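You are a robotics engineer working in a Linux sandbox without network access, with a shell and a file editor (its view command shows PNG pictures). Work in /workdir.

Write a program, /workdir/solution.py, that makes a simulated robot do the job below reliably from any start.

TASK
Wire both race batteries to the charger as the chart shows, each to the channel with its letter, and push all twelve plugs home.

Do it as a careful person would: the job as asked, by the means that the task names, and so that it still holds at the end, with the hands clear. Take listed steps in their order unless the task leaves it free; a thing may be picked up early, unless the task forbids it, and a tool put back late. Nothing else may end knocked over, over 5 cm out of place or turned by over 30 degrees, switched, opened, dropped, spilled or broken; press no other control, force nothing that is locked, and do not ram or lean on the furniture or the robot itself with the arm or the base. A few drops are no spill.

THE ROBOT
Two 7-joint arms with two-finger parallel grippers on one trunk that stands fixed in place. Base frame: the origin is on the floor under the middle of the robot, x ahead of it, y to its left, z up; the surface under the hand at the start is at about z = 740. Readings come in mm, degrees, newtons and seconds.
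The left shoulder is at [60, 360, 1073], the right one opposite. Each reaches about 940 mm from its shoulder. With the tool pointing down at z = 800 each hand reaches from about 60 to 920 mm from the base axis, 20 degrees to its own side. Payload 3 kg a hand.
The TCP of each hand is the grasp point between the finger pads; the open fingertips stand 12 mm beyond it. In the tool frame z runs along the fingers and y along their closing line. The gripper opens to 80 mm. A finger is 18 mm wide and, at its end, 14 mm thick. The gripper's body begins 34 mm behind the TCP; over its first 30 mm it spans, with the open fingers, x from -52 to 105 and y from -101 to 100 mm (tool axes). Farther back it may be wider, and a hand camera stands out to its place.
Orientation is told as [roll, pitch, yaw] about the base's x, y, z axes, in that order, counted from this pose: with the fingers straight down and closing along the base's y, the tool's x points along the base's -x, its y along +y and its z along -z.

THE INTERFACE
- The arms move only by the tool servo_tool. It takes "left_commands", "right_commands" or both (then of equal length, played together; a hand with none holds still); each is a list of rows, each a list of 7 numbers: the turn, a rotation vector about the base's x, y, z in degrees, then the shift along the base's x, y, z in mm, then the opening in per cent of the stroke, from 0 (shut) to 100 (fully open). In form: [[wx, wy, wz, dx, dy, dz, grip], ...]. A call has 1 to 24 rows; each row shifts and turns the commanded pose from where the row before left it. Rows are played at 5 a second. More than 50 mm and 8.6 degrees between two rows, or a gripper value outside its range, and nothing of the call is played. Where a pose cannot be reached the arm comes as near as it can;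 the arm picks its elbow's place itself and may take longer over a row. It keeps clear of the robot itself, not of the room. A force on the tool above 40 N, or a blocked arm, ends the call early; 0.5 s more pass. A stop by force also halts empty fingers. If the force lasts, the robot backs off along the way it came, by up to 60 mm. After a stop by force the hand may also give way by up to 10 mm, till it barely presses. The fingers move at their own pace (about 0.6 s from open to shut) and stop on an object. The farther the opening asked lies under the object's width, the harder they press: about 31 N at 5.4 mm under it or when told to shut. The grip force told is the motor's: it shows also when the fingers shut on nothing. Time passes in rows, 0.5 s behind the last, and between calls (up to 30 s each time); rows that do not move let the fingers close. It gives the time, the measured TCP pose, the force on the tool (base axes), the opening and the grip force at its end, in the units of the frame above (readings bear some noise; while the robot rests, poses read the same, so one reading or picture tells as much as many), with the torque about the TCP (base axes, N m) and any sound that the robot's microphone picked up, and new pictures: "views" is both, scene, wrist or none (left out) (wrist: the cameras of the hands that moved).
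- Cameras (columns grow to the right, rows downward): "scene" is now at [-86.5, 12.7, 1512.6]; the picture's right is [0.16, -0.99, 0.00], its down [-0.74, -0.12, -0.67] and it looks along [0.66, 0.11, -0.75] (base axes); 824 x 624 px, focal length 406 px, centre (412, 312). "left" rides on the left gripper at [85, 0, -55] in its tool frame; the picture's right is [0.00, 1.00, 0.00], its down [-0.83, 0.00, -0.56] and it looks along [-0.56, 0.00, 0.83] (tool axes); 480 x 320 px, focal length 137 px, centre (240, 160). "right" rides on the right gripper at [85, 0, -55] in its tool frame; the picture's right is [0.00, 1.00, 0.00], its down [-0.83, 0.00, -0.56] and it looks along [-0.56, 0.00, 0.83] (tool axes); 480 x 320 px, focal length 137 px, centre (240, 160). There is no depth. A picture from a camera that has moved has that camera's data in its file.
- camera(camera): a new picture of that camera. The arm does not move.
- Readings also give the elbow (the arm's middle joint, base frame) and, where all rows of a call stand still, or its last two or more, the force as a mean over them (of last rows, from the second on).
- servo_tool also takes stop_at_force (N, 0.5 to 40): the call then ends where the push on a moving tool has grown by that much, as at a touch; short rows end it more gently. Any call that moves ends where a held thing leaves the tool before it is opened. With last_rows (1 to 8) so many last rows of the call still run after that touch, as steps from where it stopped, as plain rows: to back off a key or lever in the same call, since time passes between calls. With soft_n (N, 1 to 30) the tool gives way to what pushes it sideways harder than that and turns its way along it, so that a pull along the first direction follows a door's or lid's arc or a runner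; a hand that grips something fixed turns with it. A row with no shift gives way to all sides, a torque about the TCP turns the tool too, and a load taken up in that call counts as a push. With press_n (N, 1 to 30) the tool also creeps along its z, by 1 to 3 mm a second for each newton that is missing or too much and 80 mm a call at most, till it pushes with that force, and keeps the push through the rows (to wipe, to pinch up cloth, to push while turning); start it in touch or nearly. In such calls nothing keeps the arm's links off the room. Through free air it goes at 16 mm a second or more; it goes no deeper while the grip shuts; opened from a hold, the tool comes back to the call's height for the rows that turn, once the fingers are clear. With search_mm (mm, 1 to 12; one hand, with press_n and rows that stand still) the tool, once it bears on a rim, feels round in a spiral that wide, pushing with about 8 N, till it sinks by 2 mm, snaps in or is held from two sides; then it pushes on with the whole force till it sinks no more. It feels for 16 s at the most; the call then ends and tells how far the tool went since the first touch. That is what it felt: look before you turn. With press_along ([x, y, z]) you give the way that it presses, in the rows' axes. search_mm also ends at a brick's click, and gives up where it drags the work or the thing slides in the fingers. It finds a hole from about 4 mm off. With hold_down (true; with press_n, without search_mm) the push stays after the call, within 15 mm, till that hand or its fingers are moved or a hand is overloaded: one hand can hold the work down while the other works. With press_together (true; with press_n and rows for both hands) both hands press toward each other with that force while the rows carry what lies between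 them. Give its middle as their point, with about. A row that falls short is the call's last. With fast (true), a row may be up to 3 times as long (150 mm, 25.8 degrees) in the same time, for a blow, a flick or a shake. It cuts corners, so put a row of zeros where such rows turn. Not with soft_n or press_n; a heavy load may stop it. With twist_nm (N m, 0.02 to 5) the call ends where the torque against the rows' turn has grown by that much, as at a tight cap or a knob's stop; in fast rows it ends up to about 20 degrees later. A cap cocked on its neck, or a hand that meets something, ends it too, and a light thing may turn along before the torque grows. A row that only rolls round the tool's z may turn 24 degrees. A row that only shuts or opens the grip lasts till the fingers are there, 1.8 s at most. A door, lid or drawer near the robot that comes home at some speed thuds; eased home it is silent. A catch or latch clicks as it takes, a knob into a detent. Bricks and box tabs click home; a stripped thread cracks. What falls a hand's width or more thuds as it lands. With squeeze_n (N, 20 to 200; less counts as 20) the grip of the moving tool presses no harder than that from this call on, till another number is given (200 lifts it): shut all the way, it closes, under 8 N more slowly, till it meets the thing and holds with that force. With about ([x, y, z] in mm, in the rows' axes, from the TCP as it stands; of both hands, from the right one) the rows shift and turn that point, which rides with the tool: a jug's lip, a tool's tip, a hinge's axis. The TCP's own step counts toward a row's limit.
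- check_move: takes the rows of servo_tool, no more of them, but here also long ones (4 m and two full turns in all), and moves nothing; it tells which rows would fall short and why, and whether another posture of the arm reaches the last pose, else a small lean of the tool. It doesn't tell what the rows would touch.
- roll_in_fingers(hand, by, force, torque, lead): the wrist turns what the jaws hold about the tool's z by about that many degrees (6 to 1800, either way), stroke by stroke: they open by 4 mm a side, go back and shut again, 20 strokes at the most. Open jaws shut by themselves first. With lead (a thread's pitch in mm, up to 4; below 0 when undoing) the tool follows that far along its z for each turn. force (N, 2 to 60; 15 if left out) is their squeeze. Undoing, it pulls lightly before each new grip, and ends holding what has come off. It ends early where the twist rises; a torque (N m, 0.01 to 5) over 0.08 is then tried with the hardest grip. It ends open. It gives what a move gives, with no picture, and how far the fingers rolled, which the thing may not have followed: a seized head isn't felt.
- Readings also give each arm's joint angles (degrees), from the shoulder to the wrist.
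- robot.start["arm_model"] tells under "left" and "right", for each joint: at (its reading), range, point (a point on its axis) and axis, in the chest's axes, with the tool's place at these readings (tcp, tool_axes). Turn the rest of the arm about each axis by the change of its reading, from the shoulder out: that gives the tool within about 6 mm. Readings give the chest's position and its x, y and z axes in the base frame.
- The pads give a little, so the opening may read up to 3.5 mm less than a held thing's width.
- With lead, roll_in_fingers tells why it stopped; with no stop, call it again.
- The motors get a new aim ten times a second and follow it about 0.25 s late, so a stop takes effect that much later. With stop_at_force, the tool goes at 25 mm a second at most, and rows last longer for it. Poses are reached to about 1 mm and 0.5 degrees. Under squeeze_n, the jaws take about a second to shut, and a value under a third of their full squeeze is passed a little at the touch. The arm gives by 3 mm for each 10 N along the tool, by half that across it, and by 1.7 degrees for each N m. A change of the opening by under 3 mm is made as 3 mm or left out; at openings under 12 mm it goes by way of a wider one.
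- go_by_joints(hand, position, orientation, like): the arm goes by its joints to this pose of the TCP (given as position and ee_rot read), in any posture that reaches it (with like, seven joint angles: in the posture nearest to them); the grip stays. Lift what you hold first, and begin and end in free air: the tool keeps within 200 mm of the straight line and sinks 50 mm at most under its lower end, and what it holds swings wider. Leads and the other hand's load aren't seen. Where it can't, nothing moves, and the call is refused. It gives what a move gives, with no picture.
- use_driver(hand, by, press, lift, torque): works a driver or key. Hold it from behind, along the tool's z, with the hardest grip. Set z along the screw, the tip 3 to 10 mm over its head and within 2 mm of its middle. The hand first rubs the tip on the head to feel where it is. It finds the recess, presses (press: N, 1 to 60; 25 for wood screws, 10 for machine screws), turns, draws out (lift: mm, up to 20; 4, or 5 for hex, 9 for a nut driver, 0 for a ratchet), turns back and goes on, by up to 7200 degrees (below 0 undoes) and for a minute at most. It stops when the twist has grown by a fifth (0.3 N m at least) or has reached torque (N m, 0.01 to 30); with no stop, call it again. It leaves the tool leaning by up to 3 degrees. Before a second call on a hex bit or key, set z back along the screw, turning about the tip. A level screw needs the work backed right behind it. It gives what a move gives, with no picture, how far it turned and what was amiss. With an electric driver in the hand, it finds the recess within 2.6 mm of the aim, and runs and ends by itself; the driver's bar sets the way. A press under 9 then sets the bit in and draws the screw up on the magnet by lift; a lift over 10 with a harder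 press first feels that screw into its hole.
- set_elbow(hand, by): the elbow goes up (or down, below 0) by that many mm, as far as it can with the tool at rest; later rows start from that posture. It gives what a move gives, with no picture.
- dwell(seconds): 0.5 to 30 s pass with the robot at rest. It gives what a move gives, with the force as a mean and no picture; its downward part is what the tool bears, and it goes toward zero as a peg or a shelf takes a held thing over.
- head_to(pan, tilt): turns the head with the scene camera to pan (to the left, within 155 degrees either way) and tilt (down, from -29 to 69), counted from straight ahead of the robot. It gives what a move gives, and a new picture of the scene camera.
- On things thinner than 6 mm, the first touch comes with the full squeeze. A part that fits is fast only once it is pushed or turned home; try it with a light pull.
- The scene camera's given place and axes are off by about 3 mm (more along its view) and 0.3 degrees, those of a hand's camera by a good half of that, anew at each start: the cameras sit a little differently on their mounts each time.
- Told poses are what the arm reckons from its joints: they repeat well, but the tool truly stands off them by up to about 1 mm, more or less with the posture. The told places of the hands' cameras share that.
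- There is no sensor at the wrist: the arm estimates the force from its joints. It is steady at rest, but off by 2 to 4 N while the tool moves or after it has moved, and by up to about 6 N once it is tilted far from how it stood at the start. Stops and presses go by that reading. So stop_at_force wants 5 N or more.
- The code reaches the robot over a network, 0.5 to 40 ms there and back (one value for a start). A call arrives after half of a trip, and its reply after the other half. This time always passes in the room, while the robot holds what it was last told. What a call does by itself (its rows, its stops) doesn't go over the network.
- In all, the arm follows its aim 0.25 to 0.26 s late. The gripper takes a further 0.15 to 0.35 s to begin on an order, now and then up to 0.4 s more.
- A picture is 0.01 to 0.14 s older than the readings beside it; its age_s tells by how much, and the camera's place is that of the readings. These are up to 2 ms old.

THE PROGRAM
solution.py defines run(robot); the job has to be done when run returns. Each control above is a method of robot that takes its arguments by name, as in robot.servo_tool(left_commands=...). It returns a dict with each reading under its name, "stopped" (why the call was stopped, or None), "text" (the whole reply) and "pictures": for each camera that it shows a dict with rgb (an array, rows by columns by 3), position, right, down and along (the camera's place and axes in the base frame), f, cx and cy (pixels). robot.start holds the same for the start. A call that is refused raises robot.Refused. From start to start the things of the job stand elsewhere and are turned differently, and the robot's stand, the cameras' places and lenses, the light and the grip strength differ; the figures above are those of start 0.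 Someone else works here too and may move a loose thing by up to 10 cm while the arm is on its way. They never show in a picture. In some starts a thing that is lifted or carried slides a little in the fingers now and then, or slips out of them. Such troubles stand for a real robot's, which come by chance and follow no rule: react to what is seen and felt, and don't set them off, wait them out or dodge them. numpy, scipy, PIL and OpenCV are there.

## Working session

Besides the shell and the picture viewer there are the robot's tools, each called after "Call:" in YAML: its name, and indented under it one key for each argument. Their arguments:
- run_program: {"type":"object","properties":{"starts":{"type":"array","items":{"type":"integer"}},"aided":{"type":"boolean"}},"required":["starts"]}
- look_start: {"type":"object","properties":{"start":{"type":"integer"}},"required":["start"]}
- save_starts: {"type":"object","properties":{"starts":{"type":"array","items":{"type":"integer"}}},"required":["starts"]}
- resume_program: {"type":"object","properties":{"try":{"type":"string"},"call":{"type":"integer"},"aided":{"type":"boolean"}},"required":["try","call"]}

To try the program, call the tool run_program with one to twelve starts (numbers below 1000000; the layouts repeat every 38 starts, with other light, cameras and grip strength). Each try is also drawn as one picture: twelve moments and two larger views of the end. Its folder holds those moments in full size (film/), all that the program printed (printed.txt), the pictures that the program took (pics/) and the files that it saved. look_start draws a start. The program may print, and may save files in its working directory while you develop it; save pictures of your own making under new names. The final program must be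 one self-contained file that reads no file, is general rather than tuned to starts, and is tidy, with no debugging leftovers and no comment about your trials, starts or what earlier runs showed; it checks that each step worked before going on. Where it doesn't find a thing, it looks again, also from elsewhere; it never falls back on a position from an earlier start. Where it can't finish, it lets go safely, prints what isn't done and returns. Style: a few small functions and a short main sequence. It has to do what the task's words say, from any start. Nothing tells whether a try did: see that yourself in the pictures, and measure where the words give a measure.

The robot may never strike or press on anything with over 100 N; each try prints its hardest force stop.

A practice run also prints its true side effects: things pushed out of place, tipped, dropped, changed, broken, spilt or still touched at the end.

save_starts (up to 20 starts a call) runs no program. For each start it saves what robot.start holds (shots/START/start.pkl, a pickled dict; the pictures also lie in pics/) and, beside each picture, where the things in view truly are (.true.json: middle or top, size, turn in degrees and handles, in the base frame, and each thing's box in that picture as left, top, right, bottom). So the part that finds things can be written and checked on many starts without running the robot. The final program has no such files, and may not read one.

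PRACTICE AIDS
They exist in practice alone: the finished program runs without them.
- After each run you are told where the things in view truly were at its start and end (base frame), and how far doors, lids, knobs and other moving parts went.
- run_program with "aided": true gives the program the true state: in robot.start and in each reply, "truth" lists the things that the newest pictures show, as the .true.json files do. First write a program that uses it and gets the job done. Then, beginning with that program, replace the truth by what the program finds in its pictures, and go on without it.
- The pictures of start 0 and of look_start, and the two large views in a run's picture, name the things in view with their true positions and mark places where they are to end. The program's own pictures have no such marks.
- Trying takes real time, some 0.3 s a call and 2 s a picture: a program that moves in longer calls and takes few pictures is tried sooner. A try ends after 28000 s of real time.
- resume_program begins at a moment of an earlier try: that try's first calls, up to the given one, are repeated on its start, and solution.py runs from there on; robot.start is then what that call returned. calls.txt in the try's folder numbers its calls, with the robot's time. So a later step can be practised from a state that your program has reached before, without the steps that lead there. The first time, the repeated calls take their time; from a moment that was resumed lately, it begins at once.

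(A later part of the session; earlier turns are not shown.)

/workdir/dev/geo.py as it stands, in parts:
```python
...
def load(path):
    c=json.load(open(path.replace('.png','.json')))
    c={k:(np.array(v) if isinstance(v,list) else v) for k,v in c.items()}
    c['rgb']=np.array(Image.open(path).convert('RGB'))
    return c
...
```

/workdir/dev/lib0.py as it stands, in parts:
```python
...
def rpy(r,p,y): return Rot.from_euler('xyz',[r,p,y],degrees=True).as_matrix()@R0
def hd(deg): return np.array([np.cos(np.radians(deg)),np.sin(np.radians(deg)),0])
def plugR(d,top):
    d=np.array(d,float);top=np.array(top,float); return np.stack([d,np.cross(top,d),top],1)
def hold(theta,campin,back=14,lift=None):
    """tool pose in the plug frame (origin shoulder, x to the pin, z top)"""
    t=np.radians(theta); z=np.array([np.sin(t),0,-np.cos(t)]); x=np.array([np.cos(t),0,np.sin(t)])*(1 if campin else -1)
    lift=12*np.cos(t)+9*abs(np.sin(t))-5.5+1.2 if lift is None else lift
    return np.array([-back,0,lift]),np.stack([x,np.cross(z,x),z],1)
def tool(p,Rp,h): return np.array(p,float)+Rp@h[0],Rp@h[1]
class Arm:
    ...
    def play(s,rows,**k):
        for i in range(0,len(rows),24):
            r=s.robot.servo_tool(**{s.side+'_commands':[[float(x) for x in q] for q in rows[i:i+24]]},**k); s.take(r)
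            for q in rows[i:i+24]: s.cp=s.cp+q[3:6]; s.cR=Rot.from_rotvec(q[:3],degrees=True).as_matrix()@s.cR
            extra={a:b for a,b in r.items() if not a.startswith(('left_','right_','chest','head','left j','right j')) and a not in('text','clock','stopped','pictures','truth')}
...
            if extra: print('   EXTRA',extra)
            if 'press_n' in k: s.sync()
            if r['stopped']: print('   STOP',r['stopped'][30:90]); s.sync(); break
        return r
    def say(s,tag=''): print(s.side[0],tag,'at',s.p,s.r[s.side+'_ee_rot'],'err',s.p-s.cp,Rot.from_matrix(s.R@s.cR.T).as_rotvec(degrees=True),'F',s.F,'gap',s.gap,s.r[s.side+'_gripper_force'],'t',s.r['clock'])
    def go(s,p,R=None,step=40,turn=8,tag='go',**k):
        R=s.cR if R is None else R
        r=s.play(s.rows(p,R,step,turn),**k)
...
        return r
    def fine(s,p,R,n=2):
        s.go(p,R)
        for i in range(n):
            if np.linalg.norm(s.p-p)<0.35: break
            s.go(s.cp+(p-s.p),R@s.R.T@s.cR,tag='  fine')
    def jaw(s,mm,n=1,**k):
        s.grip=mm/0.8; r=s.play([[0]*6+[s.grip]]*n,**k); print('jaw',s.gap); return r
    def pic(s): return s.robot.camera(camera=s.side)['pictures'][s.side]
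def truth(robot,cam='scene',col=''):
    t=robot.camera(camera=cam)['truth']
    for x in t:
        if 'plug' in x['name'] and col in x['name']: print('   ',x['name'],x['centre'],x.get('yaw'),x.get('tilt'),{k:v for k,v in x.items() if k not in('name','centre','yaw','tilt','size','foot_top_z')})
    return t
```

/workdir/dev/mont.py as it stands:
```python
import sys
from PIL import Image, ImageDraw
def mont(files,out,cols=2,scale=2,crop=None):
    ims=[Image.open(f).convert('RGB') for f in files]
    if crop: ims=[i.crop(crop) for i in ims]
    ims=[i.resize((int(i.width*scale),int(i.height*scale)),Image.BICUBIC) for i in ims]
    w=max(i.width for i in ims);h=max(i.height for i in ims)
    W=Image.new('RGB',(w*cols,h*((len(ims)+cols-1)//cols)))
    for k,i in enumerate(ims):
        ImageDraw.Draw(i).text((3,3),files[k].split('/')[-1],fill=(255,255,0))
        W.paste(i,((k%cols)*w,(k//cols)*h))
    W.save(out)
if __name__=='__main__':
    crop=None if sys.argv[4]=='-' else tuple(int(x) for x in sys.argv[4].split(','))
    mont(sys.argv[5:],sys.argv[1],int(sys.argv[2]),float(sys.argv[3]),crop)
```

```bash
cd /workdir; R=$(ls -d runs/* | tail -1); grep -vE "^[lr] (go|jaw|  fine)| plug " $R/printed.txt | cut -c1-260; F=($(ls $R/pics/*.png)); python3 dev/mont.py v/a.png 3 1.35 - ${F[@]:3:6}
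```

```text
   EXTRA {'the left tool went since the first touch': [4.8, 0.0, 0.2], 'stopped in row 3 (left hand)': 'it sank and bears again, or is held from two sides; the commanded pose is now the measured one'}
   STOP stopped in row 3 (left hand): it sank and bears again, or is held from two sides; the commanded pose is now the measured one
l search at [714.6 153.5 788.1] [0.2, 0.3, -0.5] err [0. 0. 0.] [0. 0. 0.] F [-2.2  0.3  0. ] gap 11.2 31.0 t 20.3
['clock: 20.3', 'left_position: [714.6, 153.5, 788.1]', 'left_ee_rot: [0.2, 0.3, -0.5]'] depth -3.40607609893987
l in -3.4 at [714.6 153.5 788.1] [0.2, 0.4, -0.5] err [-1.5  0.   0. ] [0.  0.1 0. ] F [-6.5  0.1  0.4] gap 11.2 30.8 t 21.0
l in -3.4 at [714.6 153.4 788.2] [0.3, 0.5, -0.5] err [-3.  -0.   0.1] [ 0.1  0.2 -0. ] F [-13.8   3.1   5. ] gap 11.2 31.0 t 21.7
l in -3.4 at [715.2 153.3 788.1] [0.3, 0.7, -0.5] err [-3.9 -0.1  0. ] [ 0.1  0.4 -0. ] F [-16.1   2.6   4.8] gap 11.2 30.8 t 22.5
l in -2.8 at [716.1 153.1 787.9] [0.3, 0.7, -0.5] err [-4.5 -0.3 -0.2] [ 0.1  0.4 -0. ] F [-15.2   0.7   1.2] gap 11.2 30.9 t 23.2
l in -1.9 at [718.2 153.  787.8] [0.3, 0.7, -0.6] err [-3.9 -0.4 -0.3] [ 0.1  0.4 -0.1] F [-16.7   2.    4.5] gap 11.2 30.8 t 24.0
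l in 0.2 at [721.3 152.4 787.8] [0.2, 0.7, -0.6] err [-2.3 -0.9 -0.3] [ 0.   0.4 -0.1] F [-10.9   0.7   1.6] gap 11.2 30.6 t 24.7
l in 3.3 at [721.3 152.4 787.7] [0.2, 0.6, -0.6] err [-3.8 -0.9 -0.4] [ 0.   0.3 -0.1] F [-13.9   0.8   3.1] gap 11.2 31.4 t 25.4
l in 3.3 at [723.3 152.5 787.7] [0.2, 0.6, -0.6] err [-3.3 -0.8 -0.4] [ 0.   0.3 -0.1] F [-10.7  -0.9   1.3] gap 11.2 31.2 t 26.2
l in 5.3 at [723.6 152.4 787.7] [0.2, 0.7, -0.6] err [-4.5 -0.9 -0.4] [ 0.   0.4 -0.1] F [-13.3  -0.8   2. ] gap 11.2 30.9 t 26.9
l in 5.6 at [725.2 152.2 787.6] [0.2, 0.8, -0.7] err [-4.4 -1.  -0.5] [ 0.   0.5 -0.2] F [-17.    0.8   6.6] gap 11.2 31.2 t 27.6
   EXTRA {'the left tool went since the first touch': [1.3, -0.6, -1.1], 'stops so far': '1, the hardest at 40 N', 'stopped in row 3 (left hand)': 'the force on the tool passed its limit at 40 N (the readings are from after the stop); the commanded pose is now
   STOP stopped in row 3 (left hand): the force on the tool passed its limit at 40 N (the readings are from after the stop); the commanded pose is now the measured one
l search at [733.2 122.6 788. ] [-2.4, -0.7, -1.5] err [0. 0. 0.] [0. 0. 0.] F [-0.5  0.8 -0.2] gap 9.7 1.2 t 53.0
['clock: 53.0', 'left_position: [733.2, 122.6, 788.0]', 'left_ee_rot: [-2.4, -0.7, -1.5]'] depth 15.715448247559424
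   EXTRA {'stops so far': '1, the hardest at 40 N'}
l in 15.7 at [733.5 121.6 788.7] [-2.5, -0.8, -1.7] err [-1.2 -1.   0.7] [-0.1 -0.1 -0.2] F [-10.1   2.2   3.9] gap 0.0 0.1 t 53.7
   EXTRA {'stops so far': '1, the hardest at 40 N'}
l in 16.0 at [733.6 121.6 788.7] [-2.6, -0.9, -1.7] err [-2.6 -0.9  0.7] [-0.2 -0.2 -0.2] F [-15.7   4.1   7.1] gap 0.0 0.1 t 54.5
   EXTRA {'stops so far': '1, the hardest at 40 N'}
l in 16.1 at [733.7 121.5 788.7] [-2.7, -0.9, -1.7] err [-4.  -1.   0.7] [-0.3 -0.2 -0.2] F [-16.3   2.9   5. ] gap 0.0 0.1 t 55.2
   EXTRA {'stops so far': '1, the hardest at 40 N'}
l in 16.2 at [735.8 121.3 788.8] [-2.7, -1.0, -1.9] err [-3.4 -1.2  0.8] [-0.3 -0.3 -0.4] F [-16.9   2.7   5.2] gap 0.0 0.0 t 55.9
   EXTRA {'stops so far': '1, the hardest at 40 N'}
l in 18.3 at [737.9 120.8 788.7] [-2.6, -0.9, -1.9] err [-2.8 -1.7  0.7] [-0.2 -0.2 -0.4] F [-14.2   2.    6.7] gap 0.0 0.0 t 56.7
   EXTRA {'stops so far': '1, the hardest at 40 N'}
l in 20.4 at [739.1 120.6 788.8] [-2.6, -0.9, -1.9] err [-3.1 -1.8  0.8] [-0.2 -0.2 -0.4] F [-17.5   3.7   9.4] gap 0.0 0.1 t 57.4
   EXTRA {'stops so far': '1, the hardest at 40 N'}
l in 21.6 at [740.  120.7 788.9] [-2.6, -0.9, -2.1] err [-3.7 -1.7  0.9] [-0.2 -0.2 -0.6] F [-16.4   1.4   5.8] gap 0.0 0.0 t 58.1
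   EXTRA {'stops so far': '1, the hardest at 40 N'}
l in 22.5 at [741.7 120.4 789. ] [-2.6, -1.0, -2.0] err [-3.5 -2.   1. ] [-0.2 -0.3 -0.5] F [-15.4   0.5   6. ] gap 0.0 0.1 t 58.9
   EXTRA {'stops so far': '1, the hardest at 40 N'}
l in 24.3 at [743.5 120.6 789. ] [-2.6, -0.9, -2.0] err [-3.2 -1.8  1. ] [-0.2 -0.2 -0.5] F [-13.7   0.2   5.5] gap 0.0 0.2 t 59.6
   EXTRA {'stops so far': '1, the hardest at 40 N'}
l in 26.0 at [744.8 120.5 788.9] [-2.6, -1.0, -2.0] err [-3.4 -1.8  0.9] [-0.2 -0.3 -0.5] F [-15.3  -0.3   5.7] gap 0.0 0.1 t 60.4
   EXTRA {'stops so far': '1, the hardest at 40 N'}
   EXTRA {'stops so far': '1, the hardest at 40 N'}
   EXTRA {'stops so far': '1, the hardest at 40 N'}
   EXTRA {'stops so far': '1, the hardest at 40 N'}
   EXTRA {'stops so far': '2, the hardest at 40 N', 'stopped in row 2 (left hand)': 'the force on the tool passed its limit at 40 N (the readings are from after the stop); the commanded pose is now the measured one'}
   STOP stopped in row 2 (left hand): the force on the tool passed its limit at 40 N (the readings are from after the stop); the commanded pose is now the measured one
   EXTRA {'stops so far': '2, the hardest at 40 N'}
   EXTRA {'stops so far': '2, the hardest at 40 N'}
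   EXTRA {'stops so far': '2, the hardest at 40 N'}
   EXTRA {'stops so far': '2, the hardest at 40 N'}
   EXTRA {'stops so far': '2, the hardest at 40 N'}
   EXTRA {'stops so far': '2, the hardest at 40 N'}
   EXTRA {'the left tool went since the first touch': [2.8, -3.3, 1.3], 'stops so far': '3, the hardest at 40 N', 'stopped in row 3 (left hand)': 'the force on the tool passed its limit at 40 N (the readings are from after the stop); the commanded pose is now 
   STOP stopped in row 3 (left hand): the force on the tool passed its limit at 40 N (the readings are from after the stop); the commanded pose is now the measured one
l search at [745.3  85.8 790.3] [-4.0, -0.9, -1.2] err [0. 0. 0.] [0. 0. 0.] F [-2.4  0.5  0. ] gap 0.5 0.0 t 93.2
['clock: 93.2', 'left_position: [745.3, 85.8, 790.3]', 'left_ee_rot: [-4.0, -0.9, -1.2]'] depth 28.35366974133561
   EXTRA {'stops so far': '3, the hardest at 40 N'}
l in 28.4 at [745.3  85.3 790.6] [-4.0, -0.9, -1.3] err [-1.5 -0.5  0.3] [ 0.   0.  -0.1] F [-6.7  3.5  2.1] gap 0.0 0.2 t 93.9
   EXTRA {'stops so far': '3, the hardest at 40 N'}
l in 28.4 at [745.3  85.3 790.4] [-4.1, -0.9, -1.5] err [-3.  -0.4  0.1] [-0.1  0.  -0.3] F [-14.2   5.    3.9] gap 0.0 0.1 t 94.6
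   EXTRA {'stops so far': '3, the hardest at 40 N'}
l in 28.4 at [745.6  85.3 790.4] [-4.2, -1.0, -1.6] err [-4.2 -0.4  0.1] [-0.2 -0.1 -0.4] F [-15.9   4.4   3.6] gap 0.0 0.1 t 95.4
   EXTRA {'stops so far': '3, the hardest at 40 N'}
l in 28.7 at [747.6  84.7 790.4] [-4.2, -1.0, -1.6] err [-3.7 -1.   0.1] [-0.2 -0.1 -0.4] F [-13.7   1.8  -0.4] gap 0.0 0.0 t 96.1
   EXTRA {'stops so far': '3, the hardest at 40 N'}
l in 30.7 at [749.7  84.4 790.4] [-4.1, -1.0, -1.5] err [-3.1 -1.3  0.1] [-0.1 -0.1 -0.3] F [-11.6   1.5   2.9] gap 0.0 0.1 t 96.8
   EXTRA {'stops so far': '3, the hardest at 40 N'}
l in 32.8 at [750.7  84.2 790.6] [-4.1, -1.0, -1.7] err [-3.6 -1.4  0.3] [-0.1 -0.1 -0.5] F [-15.1   2.6   4.9] gap 0.0 0.0 t 97.6
   EXTRA {'stops so far': '3, the hardest at 40 N'}
l in 33.8 at [751.6  84.1 790.8] [-4.2, -1.0, -1.7] err [-4.2 -1.5  0.5] [-0.2 -0.1 -0.5] F [-15.6   2.6   4.8] gap 0.0 0.0 t 98.3
   EXTRA {'stops so far': '3, the hardest at 40 N'}
l in 34.7 at [753.5  83.8 790.7] [-4.1, -0.9, -1.7] err [-3.8 -1.8  0.4] [-0.1  0.  -0.5] F [-16.9   1.7   5.9] gap 0.0 0.1 t 99.1
   EXTRA {'stops so far': '3, the hardest at 40 N'}
l in 36.6 at [753.7  83.8 790.7] [-4.2, -1.0, -1.7] err [-5.1 -1.8  0.4] [-0.2 -0.1 -0.5] F [-19.8   1.7   8.7] gap 0.0 0.1 t 99.8
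   EXTRA {'stops so far': '3, the hardest at 40 N'}
l in 36.8 at [756.2  83.4 790.8] [-4.1, -1.0, -1.7] err [-4.1 -2.1  0.5] [-0.1 -0.1 -0.5] F [-18.5   2.6   3. ] gap 0.0 0.1 t 100.5
   EXTRA {'stops so far': '3, the hardest at 40 N'}
   EXTRA {'stops so far': '3, the hardest at 40 N'}
   EXTRA {'stops so far': '3, the hardest at 40 N'}
   EXTRA {'stops so far': '3, the hardest at 40 N'}
   EXTRA {'stops so far': '3, the hardest at 40 N'}
   EXTRA {'stops so far': '3, the hardest at 40 N'}
   EXTRA {'stops so far': '3, the hardest at 40 N'}
   EXTRA {'stops so far': '3, the hardest at 40 N'}
   EXTRA {'stops so far': '3, the hardest at 40 N'}
   EXTRA {'stops so far': '3, the hardest at 40 N'}
   EXTRA {'stops so far': '3, the hardest at 40 N'}
   EXTRA {'stops so far': '3, the hardest at 40 N'}
   EXTRA {'the right tool went since the first touch': [1.5, -0.1, 11.0], 'stops so far': '3, the hardest at 40 N'}
r search at [750.2 -31.3 801.7] [-3.0, 0.3, -0.9] err [0. 0. 0.] [0. 0. 0.] F [-8.   1.7 -0.1] gap 0.0 24.4 t 139.1
['clock: 139.1', 'left_position: [500.5, 449.1, 999.4]', 'left_ee_rot: [0.0, 0.2, 0.2]'] depth 35.20200685924669
   EXTRA {'stops so far': '3, the hardest at 40 N'}
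r in 35.2 at [750.3 -31.3 801.7] [-3.1, 0.3, -1.1] err [-1.4  0.   0. ] [-0.1  0.  -0.2] F [-15.7  -0.9   3. ] gap 0.0 24.1 t 139.8
   EXTRA {'stops so far': '3, the hardest at 40 N'}
r in 35.3 at [750.6 -31.3 801.7] [-3.2, 0.4, -1.2] err [-2.6  0.1  0. ] [-0.2  0.1 -0.3] F [-19.2  -1.7   1.8] gap 0.0 24.3 t 140.5
   EXTRA {'stops so far': '3, the hardest at 40 N'}
r in 35.6 at [752.9 -31.6 801.7] [-3.1, 0.3, -1.1] err [-1.8 -0.2  0. ] [-0.1  0.  -0.2] F [-17.1   0.    1.4] gap 0.0 24.0 t 141.3
   EXTRA {'stops so far': '3, the hardest at 40 N'}
r in 37.9 at [753.3 -31.6 801.7] [-3.2, 0.4, -1.3] err [-2.9 -0.2  0. ] [-0.2  0.1 -0.4] F [-22.9  -3.3   3.2] gap 0.0 24.9 t 142.0
   EXTRA {'stops so far': '3, the hardest at 40 N'}
r in 38.3 at [754.8 -31.8 801.6] [-3.2, 0.4, -1.3] err [-2.9 -0.4 -0.1] [-0.2  0.1 -0.4] F [-23.8  -1.3   4.7] gap 0.0 24.5 t 142.8
   EXTRA {'stops so far': '3, the hardest at 40 N'}
r in 39.8 at [755.1 -31.8 801.7] [-3.2, 0.5, -1.3] err [-4.1 -0.3  0. ] [-0.2  0.2 -0.4] F [-27.4  -4.    3.9] gap 0.0 24.6 t 143.5
   EXTRA {'stops so far': '3, the hardest at 40 N'}
   EXTRA {'stops so far': '3, the hardest at 40 N'}
   EXTRA {'stops so far': '3, the hardest at 40 N'}
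   EXTRA {'stops so far': '3, the hardest at 40 N'}
   EXTRA {'stops so far': '4, the hardest at 40 N', 'stopped in row 2 (right hand)': 'the force on the tool passed its limit at 40 N (the readings are from after the stop); the commanded pose is now the measured one'}
   STOP stopped in row 2 (right hand): the force on the tool passed its limit at 40 N (the readings are from after the stop); the commanded pose is now the measured one
   EXTRA {'stops so far': '4, the hardest at 40 N'}
   EXTRA {'stops so far': '4, the hardest at 40 N'}
   EXTRA {'stops so far': '4, the hardest at 40 N'}
   EXTRA {'stops so far': '4, the hardest at 40 N'}
   EXTRA {'stops so far': '4, the hardest at 40 N'}
   EXTRA {'stops so far': '4, the hardest at 40 N'}
   EXTRA {'the right tool went since the first touch': [1.3, 1.7, 10.1], 'stops so far': '4, the hardest at 40 N'}
r search at [756.4   2.1 798.9] [-3.0, 0.1, -1.1] err [0. 0. 0.] [0. 0. 0.] F [-11.5  -0.5   2.4] gap 0.0 23.7 t 179.6
['clock: 179.6', 'left_position: [500.4, 448.9, 999.6]', 'left_ee_rot: [0.0, 0.1, 0.2]'] depth 40.87670535262585
   EXTRA {'stops so far': '4, the hardest at 40 N'}
r in 40.9 at [756.4   2.1 798.9] [-3.1, 0.2, -1.1] err [-1.5  0.   0. ] [-0.1  0.1  0. ] F [-14.7   0.8   0.9] gap 0.0 24.2 t 180.4
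   EXTRA {'stops so far': '4, the hardest at 40 N'}
r in 40.9 at [756.5   2.2 798.9] [-3.1, 0.2, -1.3] err [-2.9  0.2  0. ] [-0.1  0.1 -0.2] F [-20.3  -2.    4.4] gap 0.0 23.8 t 181.1
   EXTRA {'stops so far': '4, the hardest at 40 N'}
r in 41.0 at [756.9   2.1 798.9] [-3.2, 0.3, -1.5] err [-4.   0.1  0. ] [-0.2  0.2 -0.4] F [-28.3  -5.3   6.1] gap 0.0 24.2 t 181.8
   EXTRA {'stops so far': '4, the hardest at 40 N'}
   EXTRA {'stops so far': '4, the hardest at 40 N'}
   EXTRA {'stops so far': '4, the hardest at 40 N'}
   EXTRA {'stops so far': '4, the hardest at 40 N'}
   EXTRA {'stops so far': '4, the hardest at 40 N'}
   EXTRA {'stops so far': '4, the hardest at 40 N'}
   EXTRA {'stops so far': '4, the hardest at 40 N'}
   EXTRA {'stops so far': '4, the hardest at 40 N'}
   EXTRA {'stops so far': '4, the hardest at 40 N'}
   EXTRA {'stops so far': '4, the hardest at 40 N'}
   EXTRA {'stops so far': '4, the hardest at 40 N'}
   EXTRA {'the right tool went since the first touch': [0.4, -7.7, 6.5], 'stops so far': '4, the hardest at 40 N'}
r search at [757.   21.1 792.4] [-0.3, -0.1, -1.5] err [0. 0. 0.] [0. 0. 0.] F [-18.4  -6.6   3.4] gap 0.0 24.4 t 207.6
['clock: 207.6', 'left_position: [499.9, 449.0, 1000.0]', 'left_ee_rot: [0.1, 0.1, 0.2]'] depth 41.15994038973298
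   EXTRA {'stops so far': '4, the hardest at 40 N'}
r in 41.2 at [757.3  21.1 792.3] [-0.4, -0.1, -1.8] err [-1.2  0.  -0.1] [-0.1  0.  -0.3] F [-29.8 -10.2   9. ] gap 0.0 24.0 t 208.3
   EXTRA {'stops so far': '4, the hardest at 40 N'}
   EXTRA {'stops so far': '4, the hardest at 40 N'}
   EXTRA {'stops so far': '4, the hardest at 40 N'}
   EXTRA {'stops so far': '4, the hardest at 40 N'}
```

View /workdir/v/a.png

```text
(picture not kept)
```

```bash
cd /workdir; python3 - <<'E'
import pickle
print(pickle.load(open('shots/0/start.pkl','rb'))['left_position'])
E
sed -i "s/if extra: print('   EXTRA',extra)/extra={a[:28]:(b if len(str(b))<40 else str(b)[:40]) for a,b in extra.items() if a!='stops so far' and not a.startswith('stopped')}\n            if extra: print('   EXTRA',extra)/; s/print('   STOP',r\['stopped'\])/print('   STOP',r['stopped'][30:90])/; s/r=s.play(s.rows(p,R,step,turn),\*\*k); s.say(tag)/r=s.play(s.rows(p,R,step,turn),**k)\n        if tag.strip() not in('go','fine'): s.say(tag)/; s/,\*\*k); s.say('jaw'); return r/,**k); print('jaw',s.gap); return r/" dev/lib0.py
cat > dev/e6.py <<'E'
import time
def rot(ax,deg): return Rot.from_rotvec(np.array(ax,float)*deg,degrees=True).as_matrix()
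def pick(A,c,heading,white,h):
    d=hd(heading); sh=np.array(c,float)+(12.5 if white else 9.5)*d
    p,R=tool(sh,plugR(d,UP),h); A.grip=28/.8
    A.go(p+[0,0,75],R); A.go(p+[0,0,8],R); A.fine(p,R,1); A.pic(); A.jaw(0,1); assert A.gap>9
    A.go(p+[0,0,70]); A.pic()
def probe(A,S,Rp,h,nose,off,tilt,tag):
    a=Rp[:,0]; Rt=rot(tilt/ max(1e-9,np.linalg.norm(tilt)),np.linalg.norm(tilt))@Rp
    tip=np.array(S)+off-a*2; p,R=tool(tip-Rt[:,0]*nose,Rt,h)
    A.fine(p,R,1); F0=A.F.copy()
    A.go(p+Rt[:,0]*(nose+1),step=3,stop_at_force=8)
    print(tag,'off',off,'tilt',tilt,'tip depth %.1f'%((A.p-p)@a-2),'moved',A.p-p,'dF',A.F-F0)
    A.go(p,R)
def home(A,S,Rp,h,nose):
    a=Rp[:,0]; ph,R=tool(S,Rp,h); A.fine(ph-a*(nose+2),R,1); F0=A.F.copy()
    A.go(ph-a*2,step=4)
    for i in range(9):
        r=A.go(A.cp+a*1.0); print('  depth %.1f cmd %.1f'%((A.p-ph)@a,(A.cp-ph)@a),'dF',A.F-F0)
        if r.get('heard') or (A.F-F0)@a<-28: break
    A.go(A.p); A.jaw(19,1)
def run(robot):
    L=Arm(robot,'left'); Rr=Arm(robot,'right'); A=np.array
    if abs(L.p[0]-523.8)<.3 and abs(robot.start['pictures']['scene']['f']-406.5)<.2:
        Rr.go([500,-350,1000])
        h=hold(48,True,19); pick(L,[689,279,754.5],-91,True,h)
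        S=A([614.8,127.5,774.4]); Rp=plugR(-UP,hd(89))
        L.go([690,300,880],rpy(0,0,0)); p,R=tool(S+UP*50,Rp,h); L.go(p,R); L.pic()
        for off,t in [((0,0,0),(0,0,0)),((1.5,0,0),(0,0,0)),((-1.5,0,0),(0,0,0)),((3,0,0),(0,0,0)),((0,1.5,0),(0,0,0)),((0,-1.5,0),(0,0,0)),((0,3,0),(0,0,0)),((0,0,0),(0,0,12)),((0,0,0),(10,0,0))]:
            probe(L,S,Rp,h,8,A(off),A(t,float),'white')
        home(L,S,Rp,h,8); L.go(L.p-L.R[:,2]*40); L.pic(); truth(robot,col='white')
        L.go([560,300,950],rpy(0,0,0)); L.pic()
    else:
        Rr.jaw(0); R=rot([1,0,0],35)@rpy(0,0,90)
        Rr.go([760,-150,950],R); Rr.go([765,-32,835],R); Rr.go([765,-32,812],R,step=3,stop_at_force=6); Rr.say('touch')
        Rr.play([[0]*7]*3,press_n=22,press_along=[0,0,-1],hold_down=True); Rr.say('hold')
        h=hold(0,False); a=hd(-1); Rp=plugR(a,UP)
        for c,S,w in [([591,278,754.5],[732,153,781],False),([689,279,754.5],[730.5,89,781],True)]:
            pick(L,c,-91,w,h); nose=8 if w else 14; S=A(S,float)
            p,R=tool(S-a*(nose+20),Rp,h); L.go(p+[0,0,45],R,step=20); L.go(p,R)
            if not w:
                for off,t in [((0,0,0),(0,0,0)),((0,2,0),(0,0,0)),((0,-2,0),(0,0,0)),((0,0,2),(0,0,0)),((0,0,-2),(0,0,0)),((0,0,3.5),(0,0,0)),((0,0,0),(0,-10,0))]:
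                    probe(L,S,Rp,h,14,A(off),A(t,float),'red')
            home(L,S,Rp,h,nose); L.go(L.p-a*4+[0,0,80]); L.go([690,290,930],rpy(0,0,0)); truth(robot,'left')
            print('holder',L.r['right_position'],L.r['right_wrist_force'])
E
cat dev/lib0.py dev/e6.py > solution.py
```

```text
[523.8, 341.2, 1020.6]
```

Call:
run_program:
  starts: [0,38]

```text
start 0: the program crashed; ended at 59 s after 60 calls; force stops 0; side effects: none; picture: runs/009_start0/film.png
truly, at the start (base frame, mm): red lead middle [614.0, 372.0, 752.0]; red plug middle [591.0, 278.0, 754.0], turned 179.0 degrees; red plug middle [633.0, 277.0, 754.0], turned 179.0 degrees; white lead middle [712.0, 370.0, 752.0]; white plug middle [689.0, 279.0, 754.0], turned 179.0 degrees; white plug middle [731.0, 279.0, 754.0], turned 179.0 degrees; black lead middle [809.0, 368.0, 752.0]; black plug middle [787.0, 274.0, 754.0], turned 179.0 degrees; black plug middle [829.0, 274.0, 754.0], turned 179.0 degrees; black lead middle [602.0, -245.0, 752.0]; black plug middle [583.0, -151.0, 754.0], turned -1.0 degrees; black plug middle [625.0, -151.0, 754.0], turned -1.0 degrees; red lead middle [700.0, -247.0, 752.0]; red plug middle [681.0, -153.0, 754.0], turned -1.0 degrees; red plug middle [723.0, -153.0, 754.0], turned -1.0 degrees; white lead middle [798.0, -248.0, 752.0]
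truly, at the end (base frame, mm): red lead middle [614.0, 372.0, 752.0]; red plug middle [591.0, 278.0, 754.0], turned 179.0 degrees; red plug middle [633.0, 277.0, 754.0], turned 179.0 degrees; white lead middle [611.0, 78.0, 809.0]; white plug middle [615.0, 128.0, 787.0], turned 0.0 degrees; white plug middle [663.0, 150.0, 761.0], turned -10.0 degrees; black lead middle [809.0, 368.0, 752.0]; black plug middle [787.0, 275.0, 754.0], turned 179.0 degrees; black lead middle [602.0, -245.0, 752.0]; black plug middle [583.0, -151.0, 754.0], turned -1.0 degrees; black plug middle [625.0, -151.0, 754.0], turned -1.0 degrees; red lead middle [700.0, -247.0, 752.0]; red plug middle [681.0, -153.0, 754.0], turned -1.0 degrees; red plug middle [723.0, -153.0, 754.0], turned -1.0 degrees; white lead middle [798.0, -248.0, 752.0]; white plug middle [779.0, -157.0, 754.0], turned -1.0 degrees
jaw 11.2
   STOP the force on the tool changed by as much as was asked; the c
white off [0 0 0] tilt [0. 0. 0.] tip depth 1.4 moved [ 0.7 -0.3 -3.4] dF [ 0.  -0.3  3.4]
   STOP the force on the tool changed by as much as was asked; the c
white off [1.5 0.  0. ] tilt [0. 0. 0.] tip depth 1.4 moved [-0.5 -0.3 -3.4] dF [1.7 0.2 2.3]
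   STOP the force on the tool changed by as much as was asked; the c
white off [-1.5  0.   0. ] tilt [0. 0. 0.] tip depth 0.5 moved [-0.2  0.1 -2.5] dF [-0.2  0.5  1.1]
   STOP the force on the tool changed by as much as was asked; the c
white off [3 0 0] tilt [0. 0. 0.] tip depth 0.3 moved [ 0.2 -0.  -2.3] dF [0.7 0.8 0.2]
   STOP the force on the tool changed by as much as was asked; the c
white off [0.  1.5 0. ] tilt [0. 0. 0.] tip depth 0.4 moved [-0.1 -0.1 -2.4] dF [0.4 1.4 0.1]
   STOP the force on the tool changed by as much as was asked; the c
white off [ 0.  -1.5  0. ] tilt [0. 0. 0.] tip depth 1.7 moved [ 0.5  0.9 -3.7] dF [ 2.  -0.1  1.8]
   STOP the force on the tool changed by as much as was asked; the c
white off [0 3 0] tilt [0. 0. 0.] tip depth 0.2 moved [ 0.2 -0.  -2.2] dF [ 0.2  1.2 -0.1]
   STOP the force on the tool changed by as much as was asked; the c
white off [0 0 0] tilt [ 0.  0. 12.] tip depth 0.9 moved [ 0.2 -0.6 -2.9] dF [-1.2  0.   3. ]
   STOP the force on the tool changed by as much as was asked; the c
white off [0 0 0] tilt [10.  0.  0.] tip depth 1.7 moved [ 0.5  0.2 -3.7] dF [ 0.5 -0.7  1.7]
  depth -4.3 cmd -1.0 dF [-1.9  1.1  9.3]
  depth -3.7 cmd 0.0 dF [-2.   1.4 10.5]
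  depth -3.5 cmd 1.0 dF [-2.4  1.4 12.5]
   EXTRA {'heard': 'snap'}
  depth -0.1 cmd 2.0 dF [-0.6  1.9  6.2]
jaw 19.3
Traceback (most recent call last):
  File "solution.py", line 84, in run
    home(L,S,Rp,h,8); L.go(L.p-L.R[:,2]*40); L.pic(); truth(robot,col='white')
                                                      ~~~~~^^^^^^^^^^^^^^^^^^^
  File "solution.py", line 50, in truth
    t=robot.camera(camera=cam)['truth']
      ~~~~~~~~~~~~~~~~~~~~~~~~^^^^^^^^^
KeyError: 'truth'

start 38: the program crashed; ended at 58 s after 55 calls; force stops 0; side effects: duo charger is still touched; picture: runs/009_start38/film.png
truly, at the start (base frame, mm): red lead middle [614.0, 372.0, 752.0]; red plug middle [591.0, 278.0, 754.0], turned 179.0 degrees; red plug middle [633.0, 277.0, 754.0], turned 179.0 degrees; white lead middle [712.0, 370.0, 752.0]; white plug middle [689.0, 279.0, 754.0], turned 179.0 degrees; white plug middle [731.0, 279.0, 754.0], turned 179.0 degrees; black lead middle [809.0, 368.0, 752.0]; black plug middle [787.0, 274.0, 754.0], turned 179.0 degrees; black plug middle [829.0, 274.0, 754.0], turned 179.0 degrees; black lead middle [602.0, -245.0, 752.0]; black plug middle [583.0, -151.0, 754.0], turned -1.0 degrees; black plug middle [625.0, -151.0, 754.0], turned -1.0 degrees; red lead middle [700.0, -247.0, 752.0]; red plug middle [681.0, -153.0, 754.0], turned -1.0 degrees; red plug middle [723.0, -153.0, 754.0], turned -1.0 degrees; white lead middle [798.0, -248.0, 752.0]
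truly, at the end (base frame, mm): red lead middle [609.0, 182.0, 766.0]; red plug middle [723.0, 153.0, 781.0], turned -91.0 degrees; red plug middle [660.0, 273.0, 755.0], turned -54.0 degrees; white lead middle [712.0, 370.0, 752.0]; white plug middle [689.0, 279.0, 754.0], turned 179.0 degrees; white plug middle [731.0, 279.0, 754.0], turned 179.0 degrees; black lead middle [810.0, 368.0, 752.0]; black plug middle [787.0, 275.0, 754.0], turned 179.0 degrees; black plug middle [829.0, 274.0, 754.0], turned 179.0 degrees; black lead middle [602.0, -245.0, 752.0]; black plug middle [583.0, -151.0, 754.0], turned -1.0 degrees; black plug middle [625.0, -151.0, 754.0], turned -1.0 degrees; red lead middle [700.0, -247.0, 752.0]; red plug middle [681.0, -153.0, 754.0], turned -1.0 degrees; red plug middle [723.0, -153.0, 754.0], turned -1.0 degrees; white lead middle [798.0, -248.0, 752.0]
jaw 0.0
   STOP  the force on the tool changed by as much as was asked; the 
r touch at [765.  -31.7 822.6] [0.0, -35.0, 89.9] err [0. 0. 0.] [0. 0. 0.] F [-0.4 -0.9 -0.5] gap 0.0 30.0 t 7.9
r hold at [765.5 -31.8 822.5] [-0.4, -35.2, 90.1] err [0. 0. 0.] [0. 0. 0.] F [-5.8 -2.1 21. ] gap 0.0 30.1 t 9.0
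jaw 10.9
   STOP the force on the tool changed by as much as was asked; the c
red off [0 0 0] tilt [0. 0. 0.] tip depth 1.8 moved [ 3.8  0.1 -0.5] dF [-1.   0.2  0.4]
   STOP the force on the tool changed by as much as was asked; the c
red off [0 2 0] tilt [0. 0. 0.] tip depth 1.4 moved [ 3.4 -0.5 -0.7] dF [-1.1 -1.3  0.6]
   STOP the force on the tool changed by as much as was asked; the c
red off [ 0 -2  0] tilt [0. 0. 0.] tip depth 2.0 moved [4.  1.1 0.2] dF [-2.1  2.5  0.6]
   STOP the force on the tool changed by as much as was asked; the c
red off [0 0 2] tilt [0. 0. 0.] tip depth 9.0 moved [11.  -0.1 -1.9] dF [-0.3  1.9 -0.5]
   STOP the force on the tool changed by as much as was asked; the c
red off [ 0  0 -2] tilt [0. 0. 0.] tip depth 1.8 moved [3.8 0.1 0.7] dF [-4.   0.7  2.4]
   STOP the force on the tool changed by as much as was asked; the c
red off [0.  0.  3.5] tilt [0. 0. 0.] tip depth 1.5 moved [ 3.5  0.2 -1.5] dF [-0.9 -1.   0.8]
   STOP the force on the tool changed by as much as was asked; the c
red off [0 0 0] tilt [  0. -10.   0.] tip depth 3.1 moved [ 5.1 -0.   0.1] dF [-2.8 -0.1 -2.2]
  depth -3.4 cmd -1.0 dF [-12.4   1.4   4. ]
  depth -3.2 cmd -0.0 dF [-12.3   1.9   3.9]
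  depth -0.7 cmd 1.0 dF [-7.5 -1.   1.3]
   EXTRA {'heard': 'snap'}
  depth 0.5 cmd 2.0 dF [-7.1  0.1  1.3]
jaw 18.9
Traceback (most recent call last):
  File "solution.py", line 97, in run
    home(L,S,Rp,h,nose); L.go(L.p-a*4+[0,0,80]); L.go([690,290,930],rpy(0,0,0)); truth(robot,'left')
                                                                                 ~~~~~^^^^^^^^^^^^^^
  File "solution.py", line 50, in truth
    t=robot.camera(camera=cam)['truth']
      ~~~~~~~~~~~~~~~~~~~~~~~~^^^^^^^^^
KeyError: 'truth'
```

```bash
cd /workdir; ls -l --time-style=full-iso runs/009_start*/printed.txt runs/009_start*/film.png | cut -c30-; F=($(ls runs/009_start0/pics/*left.png)); G=($(ls runs/009_start38/pics/*left.png)); python3 dev/mont.py v/a.png 3 1.3 - ${F[@]:1:4} ${G[@]:1:2}
```

```text
603 1970-01-01 00:00:00.000000000 +0000 runs/009_start0/film.png
263 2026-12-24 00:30:44.576757043 +0000 runs/009_start0/printed.txt
882 1970-01-01 00:00:00.000000000 +0000 runs/009_start38/film.png
269 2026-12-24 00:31:06.748757978 +0000 runs/009_start38/printed.txt
```

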